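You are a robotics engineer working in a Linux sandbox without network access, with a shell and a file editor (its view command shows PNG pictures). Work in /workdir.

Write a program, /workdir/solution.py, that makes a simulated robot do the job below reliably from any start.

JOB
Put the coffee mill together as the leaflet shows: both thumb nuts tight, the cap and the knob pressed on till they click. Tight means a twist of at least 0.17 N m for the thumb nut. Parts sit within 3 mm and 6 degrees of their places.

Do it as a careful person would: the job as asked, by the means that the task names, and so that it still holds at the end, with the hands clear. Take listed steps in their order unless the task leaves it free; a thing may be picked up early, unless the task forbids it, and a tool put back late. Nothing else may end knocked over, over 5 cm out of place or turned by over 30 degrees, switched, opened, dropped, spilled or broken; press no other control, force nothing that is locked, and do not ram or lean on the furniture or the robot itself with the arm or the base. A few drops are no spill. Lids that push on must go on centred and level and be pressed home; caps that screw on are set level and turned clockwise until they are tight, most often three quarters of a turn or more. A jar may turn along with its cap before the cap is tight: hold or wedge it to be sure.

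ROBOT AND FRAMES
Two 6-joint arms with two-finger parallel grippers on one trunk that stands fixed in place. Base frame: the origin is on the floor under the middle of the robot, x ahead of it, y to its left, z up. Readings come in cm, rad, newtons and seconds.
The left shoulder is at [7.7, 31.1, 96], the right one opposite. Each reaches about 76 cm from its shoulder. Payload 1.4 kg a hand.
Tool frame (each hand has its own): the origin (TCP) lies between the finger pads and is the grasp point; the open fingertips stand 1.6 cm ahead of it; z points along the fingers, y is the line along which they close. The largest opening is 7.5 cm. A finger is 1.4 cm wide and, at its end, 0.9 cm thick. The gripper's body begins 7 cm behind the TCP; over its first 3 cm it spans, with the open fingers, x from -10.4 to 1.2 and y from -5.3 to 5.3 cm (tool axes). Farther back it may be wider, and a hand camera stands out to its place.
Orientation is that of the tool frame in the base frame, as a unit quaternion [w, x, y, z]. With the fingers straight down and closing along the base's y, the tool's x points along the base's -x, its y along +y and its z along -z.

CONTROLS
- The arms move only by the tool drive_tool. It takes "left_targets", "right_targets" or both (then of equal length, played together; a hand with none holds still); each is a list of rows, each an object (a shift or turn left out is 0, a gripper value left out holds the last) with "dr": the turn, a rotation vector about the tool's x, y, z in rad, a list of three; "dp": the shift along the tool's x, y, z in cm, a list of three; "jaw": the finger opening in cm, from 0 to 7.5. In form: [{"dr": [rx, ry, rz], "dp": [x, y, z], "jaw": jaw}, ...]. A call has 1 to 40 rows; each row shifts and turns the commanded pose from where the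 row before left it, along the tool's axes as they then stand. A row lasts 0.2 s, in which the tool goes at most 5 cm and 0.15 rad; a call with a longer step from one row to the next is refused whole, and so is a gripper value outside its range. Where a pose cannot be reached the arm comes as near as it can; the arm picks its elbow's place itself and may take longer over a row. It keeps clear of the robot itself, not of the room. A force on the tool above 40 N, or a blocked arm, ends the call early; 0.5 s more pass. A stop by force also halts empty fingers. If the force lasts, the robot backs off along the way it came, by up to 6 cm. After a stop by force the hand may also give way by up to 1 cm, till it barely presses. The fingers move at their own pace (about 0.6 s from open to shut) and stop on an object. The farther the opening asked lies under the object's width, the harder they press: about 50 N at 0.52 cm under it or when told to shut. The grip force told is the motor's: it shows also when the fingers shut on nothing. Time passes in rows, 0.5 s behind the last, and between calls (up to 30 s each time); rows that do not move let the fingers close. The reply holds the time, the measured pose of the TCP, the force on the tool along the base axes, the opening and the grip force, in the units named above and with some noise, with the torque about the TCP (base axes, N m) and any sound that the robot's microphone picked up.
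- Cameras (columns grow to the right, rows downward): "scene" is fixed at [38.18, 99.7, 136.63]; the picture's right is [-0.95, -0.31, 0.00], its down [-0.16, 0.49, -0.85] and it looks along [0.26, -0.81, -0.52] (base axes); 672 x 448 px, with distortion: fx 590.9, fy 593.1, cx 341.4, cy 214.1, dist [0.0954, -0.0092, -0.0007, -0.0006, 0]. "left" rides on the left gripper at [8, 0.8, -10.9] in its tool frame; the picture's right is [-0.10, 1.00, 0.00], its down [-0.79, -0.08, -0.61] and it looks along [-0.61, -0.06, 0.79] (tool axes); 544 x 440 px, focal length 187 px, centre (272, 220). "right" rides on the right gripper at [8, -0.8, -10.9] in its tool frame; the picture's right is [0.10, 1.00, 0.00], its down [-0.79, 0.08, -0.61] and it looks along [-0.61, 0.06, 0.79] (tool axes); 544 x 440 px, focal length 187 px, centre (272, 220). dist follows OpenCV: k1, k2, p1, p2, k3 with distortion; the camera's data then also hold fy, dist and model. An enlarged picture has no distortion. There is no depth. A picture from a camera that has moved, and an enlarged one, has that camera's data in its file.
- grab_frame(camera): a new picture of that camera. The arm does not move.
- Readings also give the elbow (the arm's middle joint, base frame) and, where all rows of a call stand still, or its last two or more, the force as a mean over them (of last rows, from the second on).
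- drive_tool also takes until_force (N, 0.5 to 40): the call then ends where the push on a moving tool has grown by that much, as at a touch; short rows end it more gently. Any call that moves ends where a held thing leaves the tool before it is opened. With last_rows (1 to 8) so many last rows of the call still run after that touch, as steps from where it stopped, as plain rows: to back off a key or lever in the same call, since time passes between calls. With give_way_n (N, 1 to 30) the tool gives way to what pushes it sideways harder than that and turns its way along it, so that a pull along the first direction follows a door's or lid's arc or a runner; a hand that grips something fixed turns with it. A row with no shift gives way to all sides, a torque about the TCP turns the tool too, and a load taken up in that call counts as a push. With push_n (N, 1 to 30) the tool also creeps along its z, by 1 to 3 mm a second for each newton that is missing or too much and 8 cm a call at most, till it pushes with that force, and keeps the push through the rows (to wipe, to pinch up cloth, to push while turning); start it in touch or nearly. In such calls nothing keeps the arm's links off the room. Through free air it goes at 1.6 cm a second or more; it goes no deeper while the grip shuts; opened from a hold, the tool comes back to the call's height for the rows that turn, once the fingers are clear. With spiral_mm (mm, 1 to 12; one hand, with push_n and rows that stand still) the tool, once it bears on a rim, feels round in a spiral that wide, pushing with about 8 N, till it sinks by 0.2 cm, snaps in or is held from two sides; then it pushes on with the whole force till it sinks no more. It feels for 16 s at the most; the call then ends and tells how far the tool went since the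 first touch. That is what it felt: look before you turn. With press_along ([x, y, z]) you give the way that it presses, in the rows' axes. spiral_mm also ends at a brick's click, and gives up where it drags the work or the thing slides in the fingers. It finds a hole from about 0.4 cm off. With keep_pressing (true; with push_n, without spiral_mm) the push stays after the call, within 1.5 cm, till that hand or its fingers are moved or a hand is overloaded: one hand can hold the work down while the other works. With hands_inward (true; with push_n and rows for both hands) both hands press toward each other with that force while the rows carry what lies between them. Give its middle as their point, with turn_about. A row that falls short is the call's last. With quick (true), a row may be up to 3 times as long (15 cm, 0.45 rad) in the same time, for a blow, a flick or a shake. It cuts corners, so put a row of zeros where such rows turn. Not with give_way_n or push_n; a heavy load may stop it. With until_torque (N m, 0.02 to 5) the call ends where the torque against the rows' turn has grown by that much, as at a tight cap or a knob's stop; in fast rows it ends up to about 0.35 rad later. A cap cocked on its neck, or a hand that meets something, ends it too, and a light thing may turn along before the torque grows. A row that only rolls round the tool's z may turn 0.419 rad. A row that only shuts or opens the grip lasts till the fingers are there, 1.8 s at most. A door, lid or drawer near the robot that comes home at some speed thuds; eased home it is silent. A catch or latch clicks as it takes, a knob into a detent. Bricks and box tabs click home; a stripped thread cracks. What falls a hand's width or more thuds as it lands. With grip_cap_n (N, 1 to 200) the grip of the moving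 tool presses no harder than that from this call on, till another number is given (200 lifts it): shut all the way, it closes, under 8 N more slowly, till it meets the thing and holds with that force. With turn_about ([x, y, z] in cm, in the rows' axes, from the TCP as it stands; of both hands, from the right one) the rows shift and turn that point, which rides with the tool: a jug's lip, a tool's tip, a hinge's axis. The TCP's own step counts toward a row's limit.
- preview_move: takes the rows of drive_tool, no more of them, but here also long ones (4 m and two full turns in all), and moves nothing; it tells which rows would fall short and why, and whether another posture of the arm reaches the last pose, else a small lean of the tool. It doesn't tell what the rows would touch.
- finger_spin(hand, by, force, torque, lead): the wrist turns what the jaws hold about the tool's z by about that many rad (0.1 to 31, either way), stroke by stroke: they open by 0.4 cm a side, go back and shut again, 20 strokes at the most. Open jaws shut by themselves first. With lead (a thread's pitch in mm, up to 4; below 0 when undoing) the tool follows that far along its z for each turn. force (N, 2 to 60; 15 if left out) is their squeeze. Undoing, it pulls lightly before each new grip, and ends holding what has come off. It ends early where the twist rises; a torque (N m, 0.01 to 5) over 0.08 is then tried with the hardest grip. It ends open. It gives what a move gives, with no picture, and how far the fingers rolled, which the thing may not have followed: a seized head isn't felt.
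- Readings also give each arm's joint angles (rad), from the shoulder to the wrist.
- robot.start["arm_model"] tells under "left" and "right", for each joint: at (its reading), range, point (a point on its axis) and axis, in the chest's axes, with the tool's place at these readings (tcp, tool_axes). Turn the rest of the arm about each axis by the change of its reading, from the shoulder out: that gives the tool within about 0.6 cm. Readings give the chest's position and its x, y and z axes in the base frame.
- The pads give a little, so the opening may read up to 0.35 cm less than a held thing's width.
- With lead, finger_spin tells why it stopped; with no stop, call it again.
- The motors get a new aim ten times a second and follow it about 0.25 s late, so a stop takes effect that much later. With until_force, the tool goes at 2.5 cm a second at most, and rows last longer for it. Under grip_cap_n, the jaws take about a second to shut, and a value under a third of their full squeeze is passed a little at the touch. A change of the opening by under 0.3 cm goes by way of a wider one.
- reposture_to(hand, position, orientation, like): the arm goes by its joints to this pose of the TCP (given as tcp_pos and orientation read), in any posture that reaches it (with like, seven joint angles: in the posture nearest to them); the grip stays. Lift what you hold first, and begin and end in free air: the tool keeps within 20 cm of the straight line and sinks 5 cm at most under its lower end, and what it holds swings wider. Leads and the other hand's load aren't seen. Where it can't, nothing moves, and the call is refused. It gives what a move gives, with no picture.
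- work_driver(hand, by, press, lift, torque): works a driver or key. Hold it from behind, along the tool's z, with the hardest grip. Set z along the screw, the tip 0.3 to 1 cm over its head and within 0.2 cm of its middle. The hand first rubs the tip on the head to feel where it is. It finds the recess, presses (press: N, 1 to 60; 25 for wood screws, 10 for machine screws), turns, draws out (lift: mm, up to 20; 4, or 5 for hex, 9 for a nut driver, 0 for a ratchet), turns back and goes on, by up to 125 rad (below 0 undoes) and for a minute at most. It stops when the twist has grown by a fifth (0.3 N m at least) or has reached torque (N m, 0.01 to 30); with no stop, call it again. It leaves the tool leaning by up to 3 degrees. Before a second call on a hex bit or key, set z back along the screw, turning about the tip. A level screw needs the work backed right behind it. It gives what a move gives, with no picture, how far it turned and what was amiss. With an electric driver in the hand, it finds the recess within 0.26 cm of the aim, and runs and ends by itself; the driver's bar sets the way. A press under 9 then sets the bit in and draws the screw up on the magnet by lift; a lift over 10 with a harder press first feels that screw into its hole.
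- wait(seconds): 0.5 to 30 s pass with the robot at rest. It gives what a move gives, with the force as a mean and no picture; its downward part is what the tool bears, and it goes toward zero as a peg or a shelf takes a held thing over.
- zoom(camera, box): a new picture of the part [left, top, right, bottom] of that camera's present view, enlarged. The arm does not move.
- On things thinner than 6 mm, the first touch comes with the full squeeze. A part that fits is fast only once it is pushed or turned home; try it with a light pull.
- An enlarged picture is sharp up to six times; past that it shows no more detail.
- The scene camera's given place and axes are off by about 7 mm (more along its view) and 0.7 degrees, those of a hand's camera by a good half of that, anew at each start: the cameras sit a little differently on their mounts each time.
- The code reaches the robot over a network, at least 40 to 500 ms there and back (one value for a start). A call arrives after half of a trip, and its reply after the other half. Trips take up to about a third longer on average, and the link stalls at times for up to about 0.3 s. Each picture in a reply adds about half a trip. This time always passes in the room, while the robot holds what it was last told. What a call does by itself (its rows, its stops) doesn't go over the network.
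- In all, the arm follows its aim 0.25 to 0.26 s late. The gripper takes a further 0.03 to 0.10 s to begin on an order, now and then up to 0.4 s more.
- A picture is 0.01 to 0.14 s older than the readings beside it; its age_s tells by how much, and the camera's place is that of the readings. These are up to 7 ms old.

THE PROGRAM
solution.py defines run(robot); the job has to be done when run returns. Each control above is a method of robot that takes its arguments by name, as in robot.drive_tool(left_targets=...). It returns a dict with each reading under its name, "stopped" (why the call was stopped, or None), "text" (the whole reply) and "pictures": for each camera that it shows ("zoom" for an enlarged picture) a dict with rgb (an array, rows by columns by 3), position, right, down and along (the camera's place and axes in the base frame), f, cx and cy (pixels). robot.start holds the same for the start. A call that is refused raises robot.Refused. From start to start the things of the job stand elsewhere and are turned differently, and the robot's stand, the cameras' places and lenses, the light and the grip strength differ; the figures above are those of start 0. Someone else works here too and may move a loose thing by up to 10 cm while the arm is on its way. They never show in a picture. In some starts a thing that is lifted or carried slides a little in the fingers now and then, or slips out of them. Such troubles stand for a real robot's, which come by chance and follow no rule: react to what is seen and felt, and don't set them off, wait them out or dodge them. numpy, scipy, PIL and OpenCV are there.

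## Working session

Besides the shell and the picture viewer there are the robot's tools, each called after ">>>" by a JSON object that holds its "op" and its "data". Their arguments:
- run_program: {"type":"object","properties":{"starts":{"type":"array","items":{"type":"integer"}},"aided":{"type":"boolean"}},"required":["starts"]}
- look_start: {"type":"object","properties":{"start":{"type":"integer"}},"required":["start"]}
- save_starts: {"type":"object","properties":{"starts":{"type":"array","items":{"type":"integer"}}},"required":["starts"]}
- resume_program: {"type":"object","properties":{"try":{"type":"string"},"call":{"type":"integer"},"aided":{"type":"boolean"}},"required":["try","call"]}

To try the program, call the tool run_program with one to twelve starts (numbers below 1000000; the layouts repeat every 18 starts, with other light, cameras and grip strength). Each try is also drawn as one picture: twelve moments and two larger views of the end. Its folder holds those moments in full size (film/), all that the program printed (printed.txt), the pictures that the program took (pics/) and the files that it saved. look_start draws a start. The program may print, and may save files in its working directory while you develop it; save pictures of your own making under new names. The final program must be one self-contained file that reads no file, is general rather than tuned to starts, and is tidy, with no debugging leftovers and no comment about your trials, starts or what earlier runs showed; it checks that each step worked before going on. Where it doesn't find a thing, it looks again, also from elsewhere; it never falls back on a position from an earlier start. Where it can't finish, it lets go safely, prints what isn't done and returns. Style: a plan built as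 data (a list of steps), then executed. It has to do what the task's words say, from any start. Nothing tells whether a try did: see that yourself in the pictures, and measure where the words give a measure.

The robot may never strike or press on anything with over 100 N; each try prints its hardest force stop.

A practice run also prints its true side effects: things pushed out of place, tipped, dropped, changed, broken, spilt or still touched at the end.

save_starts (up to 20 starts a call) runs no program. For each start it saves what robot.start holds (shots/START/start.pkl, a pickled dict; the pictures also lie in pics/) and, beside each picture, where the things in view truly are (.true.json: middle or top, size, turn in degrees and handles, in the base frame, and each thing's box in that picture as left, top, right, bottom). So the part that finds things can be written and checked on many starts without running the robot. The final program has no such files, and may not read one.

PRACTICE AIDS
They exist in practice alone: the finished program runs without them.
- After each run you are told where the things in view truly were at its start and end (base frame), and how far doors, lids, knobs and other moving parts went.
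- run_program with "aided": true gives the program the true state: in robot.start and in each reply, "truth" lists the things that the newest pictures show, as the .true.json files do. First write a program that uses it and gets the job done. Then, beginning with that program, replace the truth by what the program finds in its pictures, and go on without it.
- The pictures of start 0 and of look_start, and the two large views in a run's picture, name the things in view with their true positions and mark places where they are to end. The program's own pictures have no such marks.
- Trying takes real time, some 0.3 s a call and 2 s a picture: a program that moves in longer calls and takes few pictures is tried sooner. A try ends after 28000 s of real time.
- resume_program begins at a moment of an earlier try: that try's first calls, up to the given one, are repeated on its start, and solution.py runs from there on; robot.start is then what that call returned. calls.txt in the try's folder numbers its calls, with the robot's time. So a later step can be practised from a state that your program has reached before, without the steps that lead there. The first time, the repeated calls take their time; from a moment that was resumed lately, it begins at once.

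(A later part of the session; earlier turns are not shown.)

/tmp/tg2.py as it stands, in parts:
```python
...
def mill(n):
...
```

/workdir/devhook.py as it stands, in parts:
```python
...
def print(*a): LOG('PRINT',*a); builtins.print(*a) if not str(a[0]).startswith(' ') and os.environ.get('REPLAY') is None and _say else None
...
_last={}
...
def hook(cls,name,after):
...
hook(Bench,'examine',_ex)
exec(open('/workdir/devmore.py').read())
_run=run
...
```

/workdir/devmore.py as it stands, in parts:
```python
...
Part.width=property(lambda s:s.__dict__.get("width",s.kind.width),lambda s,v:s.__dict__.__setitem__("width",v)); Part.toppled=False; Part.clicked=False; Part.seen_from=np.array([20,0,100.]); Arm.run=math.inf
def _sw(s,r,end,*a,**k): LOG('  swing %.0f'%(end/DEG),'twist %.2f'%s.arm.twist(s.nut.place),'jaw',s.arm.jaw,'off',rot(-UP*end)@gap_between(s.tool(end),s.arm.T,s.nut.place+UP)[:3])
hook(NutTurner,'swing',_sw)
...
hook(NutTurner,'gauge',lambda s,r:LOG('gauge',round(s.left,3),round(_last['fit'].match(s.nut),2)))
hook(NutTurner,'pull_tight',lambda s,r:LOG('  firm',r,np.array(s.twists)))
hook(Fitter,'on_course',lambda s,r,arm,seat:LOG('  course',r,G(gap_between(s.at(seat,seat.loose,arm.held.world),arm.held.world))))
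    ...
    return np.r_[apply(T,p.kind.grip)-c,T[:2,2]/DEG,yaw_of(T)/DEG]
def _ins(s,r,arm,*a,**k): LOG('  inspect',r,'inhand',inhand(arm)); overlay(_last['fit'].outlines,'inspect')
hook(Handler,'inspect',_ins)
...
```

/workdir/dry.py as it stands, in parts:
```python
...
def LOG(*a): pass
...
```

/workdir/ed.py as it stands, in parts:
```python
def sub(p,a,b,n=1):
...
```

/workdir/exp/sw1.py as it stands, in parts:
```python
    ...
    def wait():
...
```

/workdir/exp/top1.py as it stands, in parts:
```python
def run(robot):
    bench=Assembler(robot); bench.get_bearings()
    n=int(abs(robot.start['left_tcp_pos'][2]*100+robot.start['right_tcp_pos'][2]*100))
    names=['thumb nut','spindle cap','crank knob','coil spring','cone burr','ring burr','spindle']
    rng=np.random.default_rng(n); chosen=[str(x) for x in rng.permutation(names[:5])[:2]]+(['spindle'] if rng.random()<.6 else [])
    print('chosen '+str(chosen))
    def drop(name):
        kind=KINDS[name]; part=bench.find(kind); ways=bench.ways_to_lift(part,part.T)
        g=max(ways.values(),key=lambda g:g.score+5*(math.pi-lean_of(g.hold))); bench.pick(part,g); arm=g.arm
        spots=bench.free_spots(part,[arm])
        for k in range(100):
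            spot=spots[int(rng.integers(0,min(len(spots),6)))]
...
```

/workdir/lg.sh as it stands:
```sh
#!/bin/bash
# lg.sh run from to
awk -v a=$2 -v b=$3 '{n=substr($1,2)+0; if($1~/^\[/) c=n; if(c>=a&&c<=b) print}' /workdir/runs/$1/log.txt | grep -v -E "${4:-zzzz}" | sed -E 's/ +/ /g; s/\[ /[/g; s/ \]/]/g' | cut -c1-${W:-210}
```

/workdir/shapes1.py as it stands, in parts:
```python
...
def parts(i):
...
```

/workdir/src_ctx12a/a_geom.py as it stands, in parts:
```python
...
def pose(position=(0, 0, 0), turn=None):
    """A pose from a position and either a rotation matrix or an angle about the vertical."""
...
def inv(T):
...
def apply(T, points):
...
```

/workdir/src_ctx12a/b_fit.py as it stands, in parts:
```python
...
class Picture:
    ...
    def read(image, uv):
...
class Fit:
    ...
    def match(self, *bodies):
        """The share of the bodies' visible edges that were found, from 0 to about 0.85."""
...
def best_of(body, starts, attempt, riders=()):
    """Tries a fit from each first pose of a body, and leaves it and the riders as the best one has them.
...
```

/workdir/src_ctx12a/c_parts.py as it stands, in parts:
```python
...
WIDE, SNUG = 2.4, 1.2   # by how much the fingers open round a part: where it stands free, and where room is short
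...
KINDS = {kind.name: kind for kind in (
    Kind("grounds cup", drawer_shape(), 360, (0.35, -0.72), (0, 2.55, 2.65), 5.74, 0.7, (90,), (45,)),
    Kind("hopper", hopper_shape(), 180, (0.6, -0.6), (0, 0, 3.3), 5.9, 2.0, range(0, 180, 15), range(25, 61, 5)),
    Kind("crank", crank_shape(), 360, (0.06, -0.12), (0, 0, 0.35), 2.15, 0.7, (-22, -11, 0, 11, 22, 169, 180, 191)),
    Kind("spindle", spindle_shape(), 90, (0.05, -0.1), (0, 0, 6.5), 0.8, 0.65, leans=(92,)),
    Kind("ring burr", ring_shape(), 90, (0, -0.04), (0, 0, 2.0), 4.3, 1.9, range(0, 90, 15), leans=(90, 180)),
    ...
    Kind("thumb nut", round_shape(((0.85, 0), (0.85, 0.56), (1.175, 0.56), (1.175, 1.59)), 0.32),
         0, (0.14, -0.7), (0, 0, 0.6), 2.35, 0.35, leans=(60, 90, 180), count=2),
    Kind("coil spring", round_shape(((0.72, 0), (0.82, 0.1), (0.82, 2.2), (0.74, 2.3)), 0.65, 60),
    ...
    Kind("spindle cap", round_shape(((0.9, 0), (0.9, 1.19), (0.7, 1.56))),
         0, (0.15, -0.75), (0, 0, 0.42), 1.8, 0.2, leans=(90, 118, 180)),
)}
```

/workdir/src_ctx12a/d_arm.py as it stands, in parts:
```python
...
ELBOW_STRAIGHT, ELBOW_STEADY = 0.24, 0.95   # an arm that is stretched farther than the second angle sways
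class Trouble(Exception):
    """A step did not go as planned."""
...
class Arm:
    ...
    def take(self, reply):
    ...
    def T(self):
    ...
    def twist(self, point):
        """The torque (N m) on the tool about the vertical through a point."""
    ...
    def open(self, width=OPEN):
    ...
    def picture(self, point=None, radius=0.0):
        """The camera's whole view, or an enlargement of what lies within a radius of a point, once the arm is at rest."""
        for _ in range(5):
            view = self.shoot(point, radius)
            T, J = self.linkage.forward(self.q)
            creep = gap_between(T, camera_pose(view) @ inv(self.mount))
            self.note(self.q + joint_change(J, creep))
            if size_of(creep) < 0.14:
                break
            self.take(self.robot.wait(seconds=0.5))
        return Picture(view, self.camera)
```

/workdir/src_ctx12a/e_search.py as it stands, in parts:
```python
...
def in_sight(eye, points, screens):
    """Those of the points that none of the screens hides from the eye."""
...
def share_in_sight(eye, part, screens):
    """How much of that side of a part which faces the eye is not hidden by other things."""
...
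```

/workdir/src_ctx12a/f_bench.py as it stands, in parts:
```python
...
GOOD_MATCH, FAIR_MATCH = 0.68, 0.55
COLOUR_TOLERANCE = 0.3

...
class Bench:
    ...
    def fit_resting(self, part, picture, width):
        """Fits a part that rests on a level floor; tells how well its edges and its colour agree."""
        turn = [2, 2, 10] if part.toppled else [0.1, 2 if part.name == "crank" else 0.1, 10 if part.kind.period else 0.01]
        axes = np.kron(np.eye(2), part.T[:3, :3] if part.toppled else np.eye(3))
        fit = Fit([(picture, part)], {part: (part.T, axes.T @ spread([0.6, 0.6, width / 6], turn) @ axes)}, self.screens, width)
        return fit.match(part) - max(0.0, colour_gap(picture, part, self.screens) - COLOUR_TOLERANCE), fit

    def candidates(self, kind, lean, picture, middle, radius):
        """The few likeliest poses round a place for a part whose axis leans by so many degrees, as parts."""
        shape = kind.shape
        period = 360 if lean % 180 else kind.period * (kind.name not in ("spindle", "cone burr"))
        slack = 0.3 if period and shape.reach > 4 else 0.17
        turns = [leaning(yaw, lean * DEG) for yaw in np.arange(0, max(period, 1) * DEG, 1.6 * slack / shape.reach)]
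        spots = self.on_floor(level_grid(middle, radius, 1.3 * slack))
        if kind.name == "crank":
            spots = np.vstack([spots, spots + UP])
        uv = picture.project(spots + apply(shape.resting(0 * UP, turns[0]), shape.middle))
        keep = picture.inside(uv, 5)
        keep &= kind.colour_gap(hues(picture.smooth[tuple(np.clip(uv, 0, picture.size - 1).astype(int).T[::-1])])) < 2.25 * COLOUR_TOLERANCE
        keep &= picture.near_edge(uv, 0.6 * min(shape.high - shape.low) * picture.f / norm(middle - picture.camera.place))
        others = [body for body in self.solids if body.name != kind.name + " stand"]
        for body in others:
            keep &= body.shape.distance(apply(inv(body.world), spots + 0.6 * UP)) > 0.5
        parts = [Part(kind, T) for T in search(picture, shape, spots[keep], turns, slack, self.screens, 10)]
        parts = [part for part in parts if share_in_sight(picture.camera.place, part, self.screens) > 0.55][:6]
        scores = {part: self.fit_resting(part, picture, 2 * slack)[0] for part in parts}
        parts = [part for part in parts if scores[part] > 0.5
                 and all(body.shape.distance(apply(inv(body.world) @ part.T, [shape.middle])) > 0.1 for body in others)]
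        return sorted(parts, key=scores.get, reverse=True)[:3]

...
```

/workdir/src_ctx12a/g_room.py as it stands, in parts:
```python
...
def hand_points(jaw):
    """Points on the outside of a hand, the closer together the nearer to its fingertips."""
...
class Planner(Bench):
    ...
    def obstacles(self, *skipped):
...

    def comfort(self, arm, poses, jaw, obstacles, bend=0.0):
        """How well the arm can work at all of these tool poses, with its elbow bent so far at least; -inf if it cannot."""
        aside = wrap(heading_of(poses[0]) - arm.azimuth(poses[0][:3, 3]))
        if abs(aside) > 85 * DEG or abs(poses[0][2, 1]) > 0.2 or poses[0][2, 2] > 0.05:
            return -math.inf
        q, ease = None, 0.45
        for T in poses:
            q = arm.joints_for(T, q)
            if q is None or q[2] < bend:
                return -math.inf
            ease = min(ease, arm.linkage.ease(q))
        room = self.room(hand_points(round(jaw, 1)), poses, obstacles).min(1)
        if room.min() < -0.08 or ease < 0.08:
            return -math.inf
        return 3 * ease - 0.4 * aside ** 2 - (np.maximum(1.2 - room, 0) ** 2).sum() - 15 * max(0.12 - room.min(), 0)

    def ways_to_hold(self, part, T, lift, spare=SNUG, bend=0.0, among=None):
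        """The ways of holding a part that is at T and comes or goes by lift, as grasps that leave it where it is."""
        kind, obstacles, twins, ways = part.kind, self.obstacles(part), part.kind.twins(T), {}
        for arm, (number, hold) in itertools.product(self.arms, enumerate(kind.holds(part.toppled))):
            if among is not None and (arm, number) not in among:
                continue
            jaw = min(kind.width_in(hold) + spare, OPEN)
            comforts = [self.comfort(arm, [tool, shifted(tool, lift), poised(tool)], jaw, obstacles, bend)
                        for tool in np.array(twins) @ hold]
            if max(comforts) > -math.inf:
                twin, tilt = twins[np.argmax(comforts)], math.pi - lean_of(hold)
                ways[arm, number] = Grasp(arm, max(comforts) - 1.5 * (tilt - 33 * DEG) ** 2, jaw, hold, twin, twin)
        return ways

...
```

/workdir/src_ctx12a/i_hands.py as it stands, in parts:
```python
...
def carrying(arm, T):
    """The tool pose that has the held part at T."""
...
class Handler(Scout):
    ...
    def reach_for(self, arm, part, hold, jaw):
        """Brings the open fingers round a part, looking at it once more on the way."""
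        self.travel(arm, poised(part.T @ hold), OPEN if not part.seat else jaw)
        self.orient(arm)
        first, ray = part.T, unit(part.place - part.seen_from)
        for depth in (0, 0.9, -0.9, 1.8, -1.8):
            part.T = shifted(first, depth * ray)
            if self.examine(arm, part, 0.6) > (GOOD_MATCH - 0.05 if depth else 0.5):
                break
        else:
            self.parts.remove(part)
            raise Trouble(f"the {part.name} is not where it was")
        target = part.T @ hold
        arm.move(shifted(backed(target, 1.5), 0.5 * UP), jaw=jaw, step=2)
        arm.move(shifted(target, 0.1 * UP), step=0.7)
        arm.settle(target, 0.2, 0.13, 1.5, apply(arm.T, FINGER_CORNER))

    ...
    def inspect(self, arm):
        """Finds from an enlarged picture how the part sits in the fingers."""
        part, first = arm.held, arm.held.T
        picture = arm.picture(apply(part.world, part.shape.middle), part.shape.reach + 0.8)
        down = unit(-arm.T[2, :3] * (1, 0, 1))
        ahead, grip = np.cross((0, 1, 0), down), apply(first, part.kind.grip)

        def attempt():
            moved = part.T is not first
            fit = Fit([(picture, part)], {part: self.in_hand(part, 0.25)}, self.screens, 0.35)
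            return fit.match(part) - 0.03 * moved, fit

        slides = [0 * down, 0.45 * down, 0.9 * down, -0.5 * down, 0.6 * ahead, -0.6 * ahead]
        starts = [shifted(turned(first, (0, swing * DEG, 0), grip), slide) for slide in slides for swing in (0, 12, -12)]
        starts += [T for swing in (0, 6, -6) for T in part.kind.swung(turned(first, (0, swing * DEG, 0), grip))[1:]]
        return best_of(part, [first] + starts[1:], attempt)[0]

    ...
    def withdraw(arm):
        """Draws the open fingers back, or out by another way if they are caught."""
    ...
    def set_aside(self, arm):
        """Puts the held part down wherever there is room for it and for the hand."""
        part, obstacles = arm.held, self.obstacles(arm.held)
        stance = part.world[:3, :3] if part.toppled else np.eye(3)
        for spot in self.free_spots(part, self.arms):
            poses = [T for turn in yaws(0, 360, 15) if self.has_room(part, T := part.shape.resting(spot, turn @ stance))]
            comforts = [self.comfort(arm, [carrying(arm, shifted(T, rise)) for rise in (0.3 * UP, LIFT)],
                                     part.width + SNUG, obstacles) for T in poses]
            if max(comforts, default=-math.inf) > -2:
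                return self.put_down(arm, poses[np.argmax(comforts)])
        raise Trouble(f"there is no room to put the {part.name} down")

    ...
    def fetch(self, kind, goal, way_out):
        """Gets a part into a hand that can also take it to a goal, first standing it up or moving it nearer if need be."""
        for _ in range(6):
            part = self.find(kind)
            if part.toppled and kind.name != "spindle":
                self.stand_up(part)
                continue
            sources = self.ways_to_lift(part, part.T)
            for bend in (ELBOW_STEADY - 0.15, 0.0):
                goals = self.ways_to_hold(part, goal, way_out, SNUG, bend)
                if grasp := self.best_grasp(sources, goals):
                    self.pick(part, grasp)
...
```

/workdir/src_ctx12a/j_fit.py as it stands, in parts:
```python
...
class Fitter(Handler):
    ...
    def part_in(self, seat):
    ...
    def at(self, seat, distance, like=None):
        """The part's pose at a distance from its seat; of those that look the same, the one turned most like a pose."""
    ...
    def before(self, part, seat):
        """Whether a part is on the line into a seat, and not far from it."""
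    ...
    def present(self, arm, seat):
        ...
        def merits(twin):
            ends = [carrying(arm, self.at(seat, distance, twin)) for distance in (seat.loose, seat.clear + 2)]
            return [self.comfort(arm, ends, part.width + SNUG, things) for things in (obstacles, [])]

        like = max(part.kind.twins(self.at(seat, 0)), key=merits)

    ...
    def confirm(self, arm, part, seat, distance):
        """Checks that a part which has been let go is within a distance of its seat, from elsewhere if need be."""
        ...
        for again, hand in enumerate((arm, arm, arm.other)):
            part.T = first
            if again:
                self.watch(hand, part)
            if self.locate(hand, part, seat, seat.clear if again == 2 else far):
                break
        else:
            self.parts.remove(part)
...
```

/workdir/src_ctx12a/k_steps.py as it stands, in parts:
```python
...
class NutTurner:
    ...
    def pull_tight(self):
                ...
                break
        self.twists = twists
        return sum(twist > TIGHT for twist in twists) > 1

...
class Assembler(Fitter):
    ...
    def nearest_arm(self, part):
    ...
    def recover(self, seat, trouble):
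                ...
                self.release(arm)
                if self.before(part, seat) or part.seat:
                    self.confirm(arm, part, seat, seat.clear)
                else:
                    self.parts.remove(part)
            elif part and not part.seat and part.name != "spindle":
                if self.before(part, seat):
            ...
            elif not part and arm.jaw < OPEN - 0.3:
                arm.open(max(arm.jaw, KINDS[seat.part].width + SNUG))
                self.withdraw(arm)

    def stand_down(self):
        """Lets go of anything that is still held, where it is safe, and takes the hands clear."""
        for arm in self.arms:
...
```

```bash
cd /workdir && export OMP_NUM_THREADS=1 && cat > /tmp/e.py <<'EOF'
exec(open('/workdir/ed.py').read())
sub('d_arm.py','self.take(self.robot.wait(seconds=0.5))','self.robot.wait(seconds=0.5)')
sub('c_parts.py','0, (0.14, -0.7), (0, 0, 0.6)','0, (0.23, -0.8), (0, 0, 0.6)')
sub('c_parts.py','0, (0.15, -0.75), (0, 0, 0.42)','0, (0.17, -0.8), (0, 0, 0.42)')
sub('f_bench.py','COLOUR_TOLERANCE = 0.3','COLOUR_TOLERANCE = 0.25')
sub('f_bench.py','fit.match(part) - max(0.0, colour_gap','fit.match(part) - 2 * max(0.0, colour_gap')
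sub('f_bench.py','< 2.25 * COLOUR_TOLERANCE','< 2.7 * COLOUR_TOLERANCE')
sub('g_room.py','''    def comfort(self, arm, poses, jaw, obstacles, bend=0.0):
        """How well the arm can work at all of these tool poses, with its elbow bent so far at least; -inf if it cannot."""
''','''    def comfort(self, arm, poses, jaw, obstacles, picky=False):
        """How well the arm can work at all of these tool poses; -inf if it cannot.

        picky: it must also keep its elbow bent, and have its fingertips in sight at the first pose.
        """
''')
sub('g_room.py','''            if q is None or q[2] < bend:
                return -math.inf
            ease = min(ease, arm.linkage.ease(q))
''','''            if q is None or (picky and q[2] < ELBOW_STEADY - 0.15):
                return -math.inf
            ease = min(ease, arm.linkage.ease(q))
        eye, *tips = apply(poses[0], [arm.camera.T[:3, 3], (0, jaw / 2, 1), (0, -jaw / 2, 1)])
        if picky and len(in_sight(eye, np.array(tips), obstacles)) < 2:
            return -math.inf
''')
sub('g_room.py','spare=SNUG, bend=0.0, among=None','spare=SNUG, picky=False, among=None')
sub('g_room.py','jaw, obstacles, bend)\n','jaw, obstacles, picky)\n')
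sub('i_hands.py','''            for bend in (ELBOW_STEADY - 0.15, 0.0):
                goals = self.ways_to_hold(part, goal, way_out, SNUG, bend)''','''            for picky in (True, False):
                goals = self.ways_to_hold(part, goal, way_out, SNUG, picky)''')
sub('i_hands.py','''        else:
            self.parts.remove(part)
            raise Trouble(f"the {part.name} is not where it was")
''','''        else:
            part.T = first
            if not part.seat:
                self.parts.remove(part)
            raise Trouble(f"the {part.name} is not where it was")
''')
sub('i_hands.py','''        """Finds from an enlarged picture how the part sits in the fingers."""
        part, first = arm.held, arm.held.T
''','''        """Finds from an enlarged picture how the part sits in the fingers, unless other things hide it."""
        part, first = arm.held, arm.held.T
        if share_in_sight(arm.camera.place, part, [body for body in self.solids if body is not part]) < 0.6:
            return
''')
sub('i_hands.py','        return best_of(part, [first] + starts[1:], attempt)[0]','        best_of(part, [first] + starts[1:], attempt)')
sub('j_fit.py','''            ends = [carrying(arm, self.at(seat, distance, twin)) for distance in (seat.loose, seat.clear + 2)]
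            return [self.comfort(arm, ends, part.width + SNUG, things) for things in (obstacles, [])]
''','''            ends = [carrying(arm, self.at(seat, distance, twin)) for distance in (seat.loose, seat.clear + 2)]
            room = self.room(hand_points(round(jaw, 1)), ends, obstacles).min()
            return [self.comfort(arm, ends, jaw, obstacles, picky) for picky in (True, False)] + [self.comfort(arm, ends, jaw, []) + 15 * room]
''')
sub('j_fit.py','''        part, obstacles = arm.held, self.obstacles(arm.held)

        def merits''','''        part, obstacles, jaw = arm.held, self.obstacles(arm.held), arm.held.width + SNUG

        def merits''')
sub('k_steps.py','''                arm.open(max(arm.jaw, KINDS[seat.part].width + SNUG))
                self.withdraw(arm)
''','''                arm.open(max(arm.jaw, KINDS[seat.part].width + SNUG))
                self.withdraw(arm)
        if (part := self.part_in(seat)) and not any(arm.held for arm in self.arms):
            self.confirm(self.nearest_arm(part), part, seat, seat.clear)
''')
sub('k_steps.py','''                if self.before(part, seat) or part.seat:
                    self.confirm(arm, part, seat, seat.clear)
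                else:
                    self.parts.remove(part)
''','''                if self.before(part, seat) or part.seat:
                    part.seat = seat
                else:
                    self.parts.remove(part)
''')
EOF
python /tmp/e.py; grep -n "inspect(" src/*.py; grep -n "bend" src/*.py; for l in 11 12; do (STEPS=7,11 timeout 550 python dry.py $l 2>&1 | tail -2 | cut -c1-400) & done; wait
```

```text
src/i_hands.py:49:        self.inspect(grasp.arm)
src/i_hands.py:59:    def inspect(self, arm):
src/i_hands.py:104:        self.inspect(arm)
src/j_fit.py:122:        self.inspect(arm)
src/j_fit.py:164:            self.inspect(arm)
12 ok rows 365 gap 14.5 cpu 21 mb nut:l40(1.7) [l84] mb nut:l50(-0.5) BLIND [r52]
11 ok rows 367 gap 9.2 cpu 21 mb nut:l45(1.4) [l70] mb nut:l50(0.7) BLIND [r80]
```

```bash
cd /workdir && python st.py 031 | python -c "
import sys
for l in sys.stdin:
    p=l.split(' | '); print(p[0],' | '.join(x[:60] for x in p[1:] if 'nut' in x.split('@')[0]))
print()
" ;  python st.py 031 | python -c "
import sys
for l in sys.stdin:
    p=l.split(' | '); k=max(i for i,x in enumerate(p) if 'nut@' in x); print(p[0],' | '.join(x[:50] for x in p[k+1:]))
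"; for s in 93 96 97 98; do n=$(grep "pick thumb" runs/031_start$s/log.txt | tail -1 | sed -E 's/\[([0-9]+) .*/\1/'); W=230 ./lg.sh 031_start$s $n $((n+45)) "learn|play|creep|resync|examine|inspect|STATE" | grep -E "route right|sight|feed" | sed -E "s/guide .*//; s/'thumb nut'/n/; s/'mill'/m/; s/inhand [^]]*\]//" | cut -c1-150; done
```

```text
90 f:nut@545 0.0 c0.67/.69 | t:nut@590 c0.01/.7 | f:nut@772 0.7 0.7 0.1 c0.65/.68 | t:nut@905 c0.05/.68
93 f:nut@355 -0.1 c0.64/.6 | t:nut@402 c0.08/.66 | f:nut@599 -0.0 c0.66/.68 | t:nut@660 c0.07/.66
95 f:nut@342 -0.0 c0.62/.61 | t:nut@385 c0.07/.64 | f:nut@541 !!the thumb nut is not where i | f:nut@548 0.7 0.1 !!the thumb nut is not to be m | f:nut@617 1.9 1.9 1.9 1.8 1.9 1.8 1.8 !!the thumb nut does n | f:nut@714 0.0 c0.63/.63 | t:nut@758 c0.06/.64
96 f:nut@406 -0.0 c0.68/.71 | t:nut@453 c0.07/.71 | f:nut@695 0.7 -0.0 c0.68/.7 | t:nut@759 c0.03/.71
97 f:nut@311 0.0 c0.68/.63 | t:nut@353 c0.07/.67 | f:nut@537 0.1 c0.68/.67 | t:nut@586 c0.02/.63
98 f:nut@343 0.1 c0.65/.67 | t:nut@384 c0.05/.64 | f:nut@553 -0.0 c0.67/.66 | t:nut@598 c0.06/.67
100 f:nut@334 0.0 c0.64/.66 | t:nut@381 c0.07/.67 | f:nut@539 0.1 c0.66/.71 | t:nut@592 !!the fingers came off the thu | t:nut@832 c0.01/.63
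101 f:nut@407 0.7 -0.1 c0.64/.67 | t:nut@466 c0.06/.64 | f:nut@780 0.0 !!the left arm does not reach  | f:nut@847 0.1 !!the left arm does not reach  | f:nut@883 !!the thumb nut is not where i | f:nut@901 !!no hand can stand the thumb  | f:nut@910 !!no hand can stand the thumb  | f:nut@937 !!no hand can stand the thumb  !!fit thumb nut, ti
102 f:nut@421 0.7 0.8 0.0 c0.64/.65 | t:nut@495 c0.02/.6 | f:nut@723 1.1 1.1 1.3 1.2 1.2 1.2 !!the thumb nut does not g | f:nut@879 0.8 0.1 c0.62/.71 | t:nut@944 c-0.04/.64
103 f:nut@352 0.1 c0.64/.65 | t:nut@396 c0.07/.65 | f:nut@671 0.9 0.1 c0.7/.66 | t:nut@721 c0.05/.64
105 f:nut@375 0.1 c0.62/.56 | t:nut@413 c0.06/.66 | f:nut@571 !!the left arm does not reach  | f:nut@594 0.5 0.3 0.7 0.4 0.6 0.4 0.5 !!the thumb nut does n | f:nut@717 0.0 c0.64/.67 | t:nut@762 c-0.04/.6
107 f:nut@355 -0.0 c0.62/.61 | t:nut@395 c0.07/.65 | f:nut@594 0.0 c0.67/.74 | t:nut@643 c0.04/.65

90 f:cover@1213 -0.0 c0.03/.67 | f:ring@1271 0.1 c0.07/.71 | f:crank@1345 -0.1 c-0.01/.71 | p:cap@1407 -0.2 c-0.01/.76 | p:knob@1514 -0.3 c0.04/.82 !![1584 2484s] PRINT Th
93 f:cover@908 -0.1 c0.03/.63 | f:ring@958 -0.1 c0.08/.68 | f:crank@1009 -0.1 c-0.0/.7 | p:cap@1059 -0.2 c0.01/.76 | p:knob@1109 -0.3 c0.15/.79 !![1178 2138s] PRINT Th
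95 f:cover@924 -0.0 c0.02/.65 | f:ring@968 0.1 c0.06/.71 | f:crank@1014 -0.0 c-0.02/.7 | p:cap@1069 -0.1 c-0.01/.79 | p:knob@1124 -0.2 c0.05/.79 !![1184 2071s] PRINT Th
96 f:cover@1143 -0.1 c0.05/.71 | f:ring@1192 -0.0 c0.06/.69 | f:crank@1236 -0.1 c0.02/.55 | p:cap@1299 -0.1 c0.01/.8 | p:knob@1358 -0.3 UNSEEN c0.04/.83 !![1445 2196s] P
97 f:cover@810 -0.1 c0.03/.71 | f:ring@859 -0.0 c0.07/.69 | f:crank@900 0.0 c-0.0/.69 | p:cap@955 -0.1 !!the arm was blocked; the com | p:cap@991 c0.01/.76 | p:knob@1004 -0.3 c0.05/.81 !![1054 2058s] PRINT Th
98 f:cover@774 0.1 c0.04/.68 | f:ring@826 0.0 c0.07/.7 | f:crank@873 -0.0 c0.01/.5 | p:cap@930 -0.1 c0.02/.75 | p:knob@984 !!the crank knob is not where  | p:knob@991 1.4 -0.2 c0.07/.81 !![1074 1826s] PRINT
100 f:cover@884 0.0 c0.04/.68 | f:ring@936 -0.0 c0.07/.68 | f:crank@983 -0.1 c-0.03/.69 | p:cap@1033 -0.1 c-0.01/.78 | p:knob@1096 -0.3 c0.0/.81 !![1156 1807s] PRINT The
101 
102 f:cover@1421 0.1 c0.04/.65 | f:ring@1483 0.2 c0.09/.72 | f:crank@1533 -0.0 c0.02/.67 | p:cap@1589 -0.1 c0.02/.77 | p:knob@1639 -0.3 c0.12/.82 !![1707 2327s] PRINT Th
103 f:cover@1022 0.1 c0.02/.7 | f:ring@1069 0.1 c0.06/.69 | f:crank@1139 0.1 c0.01/.72 | p:cap@1189 -0.1 c0.0/.81 | p:knob@1242 !!the crank knob is not where  | p:knob@1251 -0.3 c0.08/.83 !![1326 2284s] PRINT Th
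105 f:cover@953 -0.0 c0.04/.65 | f:ring@1003 0.1 c0.08/.7 | f:crank@1053 !!the part slipped out of the  | f:crank@1070 !!the fingers did not get hold | f:crank@1095 !!the crank is not where it wa | f:crank@1102 -0.1 c0.02/.69 | p:cap@1163 -0.1 c0.03/.74 | p:knob@1211 -0.3 c0.03/.8 !![1273 2487s] PRINT The
107 f:cover@882 0.7 -0.0 c0.03/.67 | f:ring@937 0.0 c0.08/.74 | f:crank@979 -0.1 c-0.02/.65 | p:cap@1029 -0.2 c0.01/.75 | p:knob@1087 -0.3 c0.07/.84 !![1141 2054s] PRINT Th
[614 1141s] route right [[36.0, -14.0, 98.0]] cpu 0.7
[622 1144s] sight {n: [0.3, 0.55, 0.56], m: [0.78, 0.69]}  part [5.74 -0.3 13.17 0.59 0.29 -0.37] 
[631 1156s] sight {m: [0.77, 0.7], n: [0.52, 0.6]}  part [6.11 -0.11 11.69 -2.62 0.98 1.03] 
[643 1169s] sight {m: [0.79, 0.68], n: [0.51, 0.58]}  part [5.94 -0.25 11.55 -0.74 -0.28 1.12] 
[705 1109s] route right [[30.0, -42.0, 100.0]] cpu 0.5
[708 1124s] route right [[44.0, -26.0, 98.0]] cpu 0.4
[716 1129s] sight {n: [0.69, 0.81, 0.72], m: [0.76, 0.52, 0.73]}  part [6.13 -0.02 13.35 0.34 0.63 134.36] 
[727 1141s] sight {n: [0.71, 0.82, 0.69], m: [0.76, 0.63, 0.75]}  part [6.21 0.15 11.9 -0.42 -0.49 134.43] 
[733 1153s] feed 0.69 [0.3 -0.3 0.3]
[737 1155s] sight {n: [0.71, 0.8, 0.65], m: [0.75, 0.62, 0.74]}  part [5.8 -0.16 11.66 0.3 0.7 135.55] 
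[551 1086s] route right [[30.0, -42.0, 100.0]] cpu 0.5
[553 1105s] route right [[45.0, -24.0, 98.0]] cpu 1.2
[562 1112s] sight {n: [0.57, 0.79, 0.69], m: [0.69, 0.47, 0.73]}  part [5.96 0.16 13.03 0.02 0.35 133.86] 
[567 1121s] sight {n: [0.59, 0.79, 0.74], m: [0.69, 0.62, 0.75]}  part [5.95 0.23 12.34 -0.23 -0.5 135.87] 
[575 1140s] feed 0.06 [1. -0.8 3.9]
[564 973s] route right [[30.0, -42.0, 100.0]] cpu 0.6
[566 989s] route right [[41.0, -28.0, 98.0]] cpu 0.4
[574 993s] sight {n: [0.73, 0.74, 0.61], m: [0.68, 0.53, 0.78]}  part [6.29 0.25 13.45 -2.19 4.63 119.51] 
[580 1001s] sight {n: [0.7, 0.76, 0.72], m: [0.72, 0.57, 0.79]}  part [5.86 0.01 11.61 -0.66 0.04 120.43] 
[588 1010s] feed -0.01 [-0.1 -0.6 3.1]
```

```bash
cd /workdir && export OMP_NUM_THREADS=1 && cat > /tmp/e.py <<'EOF'
exec(open('/workdir/ed.py').read())
sub('g_room.py','''        picky: it must also keep its elbow bent, and have its fingertips in sight at the first pose.
''','''        picky: it must also keep its elbow bent and, at the first pose, stay on its side of the mill and see its fingertips.
''')
sub('g_room.py','''        if picky and len(in_sight(eye, np.array(tips), obstacles)) < 2:
''','''        across = apply(inv(self.mill.T), poses[0][:3, 3])[0] * np.sign(arm.base[1])
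        if picky and (across > 3 or len(in_sight(eye, np.array(tips), obstacles)) < 2):
''')
EOF
python /tmp/e.py; for s in 90 93 95 96 97 98 100 102 103 105 107; do echo -n "$s: "; grep -E "firm|stroke|STEP fit hopper cover|PRINT tight" runs/031_start$s/log.txt | python -c "
import sys,re
o=[]
for l in sys.stdin:
    if 'stroke' in l: w=l.split(); o.append('| %s%.0f'%(w[3][0],float(w[4])-float(w[5])))
    elif 'firm' in l:
        v=[float(x) for x in re.findall(r'-?\d*\.\d*',l.split('[')[2])]; o.append('%s%.2f/%d'%('T' if 'True' in l else 'f',max(v),sum(x>.17 for x in v)))
    elif 'PRINT' in l: o.append('!!')
print(' '.join(o))"; done; for l in 11 12; do (STEPS=7,11 timeout 550 python dry.py $l 2>&1 | tail -2 | cut -c1-400) & done; wait
```

```text
90: | l84 f0.01/0 f0.18/1 T0.21/3 T0.35/3 | r70 f0.00/0 T0.29/3 T0.25/2
93: | l84 f0.17/0 f0.41/1 T0.25/2 T0.46/3 | r62 f0.00/0 f0.01/0 T0.20/2 f0.33/1 T0.30/2 T0.41/2
95: | l84 f0.04/0 T0.20/2 T0.25/2 | r74 f0.02/0 T0.33/2 T0.28/3
96: | l42 f-0.01/0 f0.07/0 T0.21/2 f0.13/0 T0.32/2 T0.28/3 | r84 f0.08/0 T0.33/3 f0.22/1 T0.24/3 f0.20/1 T0.34/3 f0.21/1 T0.32/4 T0.28/3
97: | l72 f0.03/0 f0.02/0 T0.33/2 T0.27/2 | r74 f0.00/0 f0.02/0 T0.44/5 T0.35/4
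98: | l66 f-0.00/0 f0.01/0 T0.30/2 T0.36/4 | r84 f0.02/0 T0.31/5 T0.35/4
100: | l84 f0.02/0 T0.20/2 T0.19/2 | r62 f0.02/0 f0.00/0 f0.15/0 !! | r62 T0.20/2 T0.29/2
102: | l84 f-0.01/0 T0.36/5 T0.43/5 | r44 f0.03/0 f0.03/0 T0.34/3 T0.42/2
103: | l74 f0.02/0 T0.43/5 f0.22/1 T0.41/1 f0.20/1 f0.43/1 T0.40/3 T0.24/4 | r80 f0.00/0 f0.27/1 T0.31/4 T0.37/5
105: | l84 f0.03/0 T0.26/3 T0.46/5 | r62 f0.02/0 f0.03/0 T0.40/3 T0.29/5
107: | l84 f0.00/0 T0.31/3 f0.17/0 T0.31/3 T0.32/2 | r54 f-0.00/0 f0.01/0 f0.03/0 T0.26/4 T0.25/2
11 ok rows 427 gap 9.2 cpu 35 mb nut:l45(1.4) [l70] mb nut:l25(1.5) mb nut:r40(1.3) [r80]
12 ok rows 424 gap 14.5 cpu 39 mb nut:l40(1.7) [l84] mb nut:l30(1.4) mb nut:r50(0.8) [r52]
```

```bash
cd /workdir && for s in 90 93 95 96 97 98 100 102 103 105 107; do echo -n "$s: "; grep -E "CHECK (ring burr|hopper|spindle cap|crank)" runs/031_start$s/log.txt | grep True | python -c "
import sys,re
d={}
for l in sys.stdin:
    n=l.split('CHECK ')[1].split(' True')[0]; v=[float(x) for x in l.split('[')[2].strip().strip(']').split()]; d[n]=v
print(' '.join('%s(%.2f %.2f%s)'%(k[-5:],v[0],v[1],' %.0f'%v[5] if k=='crank' else '') for k,v in d.items()))"; done; n=$(grep "STEP press_on crank knob" runs/031_start93/log.txt | tail -1 | sed -E 's/\[([0-9]+) .*/\1/'); W=300 ./lg.sh 031_start93 $((n+30)) 1200 "learn|creep|resync|route|TEXT" | sed -E "s/sag \[[^]]*\]//; s/\{[^}]*\}//; s/inhand [^]]*\]//" | cut -c1-170
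```

```text
90:  burr(0.03 -0.01) opper(0.07 0.04) cover(0.15 0.10) crank(0.04 0.03 -1) e cap(0.15 -0.05)  knob(7.49 0.03)
93:  burr(-0.01 -0.00) opper(0.09 -0.05) cover(0.06 -0.07) crank(-0.04 -0.05 -0) e cap(0.10 -0.14)  knob(7.48 -0.20)
95:  burr(0.04 0.01) opper(0.06 -0.04) cover(0.13 0.09) crank(0.00 -0.07 -1) e cap(0.13 -0.10)  knob(7.53 -0.10)
96:  burr(0.01 -0.00) opper(0.07 -0.04) cover(0.08 0.01) crank(0.06 -0.07 -3) e cap(0.23 -0.04)  knob(7.49 -0.48)
97:  burr(0.01 -0.01) opper(0.07 -0.02) cover(0.08 0.04) crank(0.07 0.06 -3) e cap(0.20 0.07)  knob(7.58 -0.05)
98:  burr(-0.01 -0.02) opper(0.00 0.02) cover(0.02 0.05) crank(0.11 -0.03 -2) e cap(0.07 -0.08)  knob(7.42 -0.08)
100:  burr(-0.01 -0.02) opper(0.05 0.03) cover(0.05 -0.02) crank(-0.05 -0.02 -0) e cap(0.18 -0.05)  knob(7.50 -0.00)
102:  burr(-0.02 -0.01) opper(0.09 -0.02) cover(0.15 -0.05) crank(0.12 0.10 -1) e cap(0.23 0.00)  knob(7.48 -0.16)
103:  burr(-0.02 -0.02) opper(-0.01 0.02) cover(0.02 -0.06) crank(0.06 0.04 -0) e cap(0.23 -0.03)  knob(7.42 -0.16)
105:  burr(-0.02 -0.03) opper(0.06 -0.06) cover(-0.00 -0.01) crank(0.08 0.07 0) e cap(0.15 -0.11)  knob(7.50 0.08)
107:  burr(-0.04 0.01) opper(0.06 -0.03) cover(-0.02 -0.07) crank(0.00 -0.09 1) e cap(-0.05 -0.13)  knob(7.25 -0.28)
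[1141 2091s] crank 0.68 -0.0 cpu 0.1
[1141 2091s] sight   part [7.64 -0.04 20.94 3.33 0.98 120.64] guide [0.15 -0.05 17.78 3.11 0.69 -0.36]
[1142 2094s] play right 1 at [51.17 0.35 97.59] lag [0.16 0.54 0.41 -0.18 -0.26 0.08]  F [0.4 0. 0.3] jaw 2.65
[1143 2095s] play right 1 at [51.01 0.34 97.37] lag [0.11 0.55 0.13 0.59 -0.25 0.08]  F [-0.3 0.2 0.1] jaw 2.65
[1144 2096s] play right 1 at [51.02 0.19 97.31] lag [0.17 -0.86 0.16 0.18 0.25 0.09]  F [0.6 -0.1 -1.] jaw 2.65
[1145 2098s] play right 1 at [51.17 0.23 97.49] lag [0.25 -0.98 0.11 -0.2 0.37 0.38]  F [0.9 0.5 0.8] jaw 2.65
[1146 2098s] play right 1 at [51. 0.19 97.48] lag [0.28 -1.02 0.12 0.11 0.21 -0.2]  F [1.6 0.9 0.3] jaw 2.65
[1147 2100s] play right 1 at [51.09 0.39 97.58] lag [0.1 -0.47 -0.14 0.03 -0.48 -0.21]  F [0.5 0.5 0.4] jaw 2.65
[1148 2101s] play right 1 at [51.05 0.42 97.58] lag [0.1 -0.45 -0.14 0.59 -0.13 -0.09]  F [1.5 0.2 1.1] jaw 2.65
[1149 2102s] play right 1 at [50.96 0.3 97.48] lag [0.08 -0.46 -0.14 0.38 0.14 -0.09]  F [0.7 -0.5 0.1] jaw 2.65
[1149 2102s] settle 1.4 8 [0.08 0.04 0.08 0.61 -0.42 -0.04]
[1150 2103s] play right 1 at [50.91 0.33 97.05] lag [0.05 1.1 0.04 0.11 0.14 -0.09]  F [-0.1 0.4 0.8] jaw 2.65
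[1151 2104s] play right 1 at [50.9 0.31 97.02] lag [0.05 1.1 0.41 -0.33 0.14 -0.09]  F [-0.2 0.1 0.1] jaw 2.65
[1152 2105s] play right 3 at [50.9 0.34 95.9] lag [-0.15 -0.83 0.27 -0.38 -0.23 0.37]  F [1.7 0.6 0.] jaw 2.65
[1153 2106s] play right 2 at [51. 0.39 95.56] lag [0.12 -0.65 0.58 -0.46 0.17 0.18]  F [0.7 0.6 -0.2] jaw 2.65
[1154 2108s] play right 2 at [50.76 0.19 95.06] lag [-0.05 0.5 0.62 1.49 -0.22 -0.18]  F [0. 0.6 0.8] jaw 2.65
[1154 2108s] feed -0.29 [0. 0.6 0.8]
[1154 2108s] course True [-0.27 -0.23 -0.31 -0.37 0.63 0.04]
[1155 2109s] play right 2 at [50.6 0.19 94.71] lag [-0.05 2.56 2.34 4.95 0.04 -0.42]  F [0.1 1. 5.3] jaw 2.65
[1156 2110s] play right 1 at [50.65 0.38 94.96] lag [-0.03 0.07 0.25 0.16 0.24 -0.23]  F [-1.9 -2.1 0.8] jaw 2.65
[1160 2110s] crank 0.65 -0.4 cpu 0.2
[1160 2110s] sight   part [7.44 -0.53 18.25 4.28 -0.05 120.07] guide [0.18 -0.03 17.78 4.57 0.86 -2.74]
[1161 2114s] play right 4 at [50.99 0.27 95.02] lag [-0.23 0.54 0. -0.41 -0.77 -0.48]  F [-2.3 -2. -1.] jaw 2.65
[1165 2114s] crank 0.67 -0.0 cpu 0.2
[1165 2114s] sight   part [7.45 -0.21 18.29 4.05 0.47 122.26] guide [0.18 -0.01 17.76 4.2 1.16 0.04]
[1166 2118s] play right 1 at [51.02 0.27 95.04] lag [-0.12 -0.22 0.33 -0.14 -0.22 0.09]  F [0.2 -0.7 -0.5] jaw 2.65
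[1167 2119s] play right 1 at [51.02 0.25 95.07] lag [0.16 -0.18 0.33 -0.14 -0.14 -0.04]  F [-0.3 0.2 1.2] jaw 4.01
[1168 2121s] play right 3 at [50.26 -0.39 95.95] lag [-0.07 -1.02 0.74 0.54 -0.06 0.02]  F [1.3 0.7 0.3] jaw 4.01
[1170 2123s] play right 2 at [48.64 -1.42 98.24] lag [-0.16 -0.84 -0.02 0.63 -0.17 -0.06]  F [-0.9 -0.4 0.] jaw 4.01
[1171 2124s] play right 0 at [48.61 -1.44 98.25] lag [-0.17 -0.81 0.03 0.51 -0.24 -0.19]  F [1.2 -0.1 -1.3] jaw 7.5
[1175 2124s] CHECK crank knob True 0.15 0.79 [7.48 -0.2 18.31 3.47 0.39 123.09]
[1177 2133s] play left 10 at [29.98 41.73 99.98] lag [-0.37 1.07 -0.87 0.56 0.42 0.31]  F [-0.1 -0.3 0.] jaw 7.46
[1178 2138s] play right 20 at [29.95 -41.99 99.95] lag [-0.05 0.75 -0.58 0.4 0.43 -0.18]  F [0.1 0.8 -0.1] jaw 7.5
[1178 2138s] PRINT The mill is put together.
[1178 2138s] cpu 331.069734025
```

```bash
cd /workdir && export OMP_NUM_THREADS=1 && cat > /tmp/e.py <<'EOF'
exec(open('/workdir/ed.py').read())
sub('k_steps.py','        self.twists = twists\n','')
s=open('/workdir/devmore.py').read()
s=s.replace("def _sw(s,r,end,*a,**k): LOG(","_tw=[]\ndef _sw(s,r,end,*a,**k): _tw.append(s.arm.twist(s.nut.place)-.07); LOG(")
s=s.replace("hook(NutTurner,'pull_tight',lambda s,r:LOG('  firm',r,np.array(s.twists)))","before(NutTurner,'pull_tight',lambda s:_tw.clear())\nhook(NutTurner,'pull_tight',lambda s,r:LOG('  firm',r,np.array(_tw[1:])))")
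s=s.replace("def _ins(s,r,arm,*a,**k): LOG('  inspect',r,","def _ins(s,r,arm,*a,**k): LOG('  inspect',round(_last['fit'].match(arm.held),2),")
open('/workdir/devmore.py','w').write(s)
EOF
python /tmp/e.py; (for l in 0 6 15; do timeout 280 python dry.py $l 2>&1 | tail -1 | cut -c1-330; done) & (for l in 2 8 17; do timeout 280 python dry.py $l 2>&1 | tail -1 | cut -c1-330; done); wait
```

```text
0 ok rows 1310 gap 9.9 cpu 102 ds cup:l45(2.1) pindle:l40(2.6) e burr:l40(2.6) g burr:l40(1.5) spring:l25(1.5) hopper:r55(2.2) mb nut:l45(1.5) [l78] mb nut:l35(1.3) mb nut:r40(1.2) [r78]  cover:l40(2.2) g ring:r50(-0.3) crank:l35(1.1) le cap:r50(0.8) k knob:r40(2.6)
2 ok rows 1320 gap 9.3 cpu 104 ds cup:l45(2.1) pindle:l35(2.7) e burr:l40(2.6) g burr:l40(1.5) spring:l25(1.5) hopper:l60(1.7) mb nut:l45(1.3) [l62] mb nut:l25(1.5) mb nut:r40(1.4) [r84]  cover:l35(2.3) g ring:l45(0.1) crank:l45(0.5) le cap:l45(1.0) k knob:r40(2.6)
6 ok rows 1129 gap 10.8 cpu 82 ds cup:l45(2.2) pindle:l35(2.7) e burr:l40(2.6) g burr:l40(1.5) spring:l35(1.4) hopper:r50(1.9) mb nut:l50(1.0) [l40] mb nut:l30(1.3) mb nut:r40(1.6) [r84]  cover:r45(2.1) g ring:r45(-0.2) crank:r45(0.5) le cap:r45(1.0) k knob:r35(2.7)
8 ok rows 1193 gap 12.4 cpu 88 ds cup:l45(2.2) pindle:l40(2.6) e burr:l40(2.6) g burr:l40(1.5) spring:l35(1.9) hopper:r45(2.5) mb nut:l45(2.2) [l68] mb nut:l35(1.1) mb nut:r35(1.8) [r84]  cover:r40(2.3) g ring:r40(-0.9) crank:l40(0.9) le cap:r40(0.2) k knob:r35(2.7)
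15 ok rows 1287 gap 8.8 cpu 86 ds cup:l45(2.0) pindle:l35(2.5) e burr:l40(2.5) g burr:l40(1.4) spring:l30(1.4) hopper:r45(2.5) mb nut:l40(1.7) [l84] mb nut:l30(1.4) mb nut:r40(1.2) [r68]  cover:r40(2.2) g ring:r40(0.2) crank:l40(1.1) le cap:r40(1.2) k knob:r40(2.6)
17 ok rows 1339 gap 9.0 cpu 96 ds cup:l45(2.0) pindle:l35(2.6) e burr:l40(2.5) g burr:l40(1.4) spring:l25(1.5) hopper:l45(2.6) mb nut:l45(1.5) [l78] mb nut:l30(1.4) mb nut:r50(0.5) [r60]  cover:l30(2.3) g ring:l35(0.6) crank:l30(1.1) le cap:l30(1.4) k knob:r50(2.4)
```

```bash
cd /workdir && ls && wc -l src/* solution.py && cat build.py
```

```text
G1.pkl
P1.pkl
Q1.pkl
__pycache__
build.py
cal0.pkl
cal1.pkl
cal12.pkl
cal15.pkl
cal2.pkl
cal4.pkl
cal6.pkl
cal9.pkl
dev0.py
devhook.py
devlib.py
devmore.py
dry.py
ed.py
exp
fr_012_start3.pkl
fr_013_start3.pkl
fr_014_start14.pkl
fr_014_start3.pkl
ideal.py
kin.py
ld.py
lg.sh
m1.py
m10.py
m11.py
m12.py
m13.py
m2.py
m3.py
m4.py
m5.py
m6.py
m7.py
m8.py
m9.py
mont.py
pics
plot.py
rep.py
rp.py
runs
shapes0.py
shapes1.py
shapes2.py
shots
solution.py
src
src_ctx10a
src_ctx12a
src_ctx3
src_ctx5
src_ctx6
src_ctx7
src_ctx9a
st.py
start0
survey.pkl
t1.py
t10.py
t2.py
t3.py
t4.py
t5.py
t6.py
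t7.py
t8.py
t9.py
truth0.pkl
v
   219 src/a_geom.py
   251 src/b_fit.py
   163 src/c_parts.py
   402 src/d_arm.py
    62 src/e_search.py
   192 src/f_bench.py
   228 src/g_room.py
    69 src/h_scout.py
   177 src/i_hands.py
   245 src/j_fit.py
   220 src/k_steps.py
    53 src/z_run.py
  2361 solution.py
  4642 total
import glob,sys
src=''.join(open(f).read() for f in sorted(glob.glob('/workdir/src/*.py')))
if len(sys.argv)>1:
    src+='\n\nDEV_ARGS=%r\n'%(sys.argv[2:],)+open('/workdir/devhook.py').read()
open('/workdir/solution.py','w').write(src)
```

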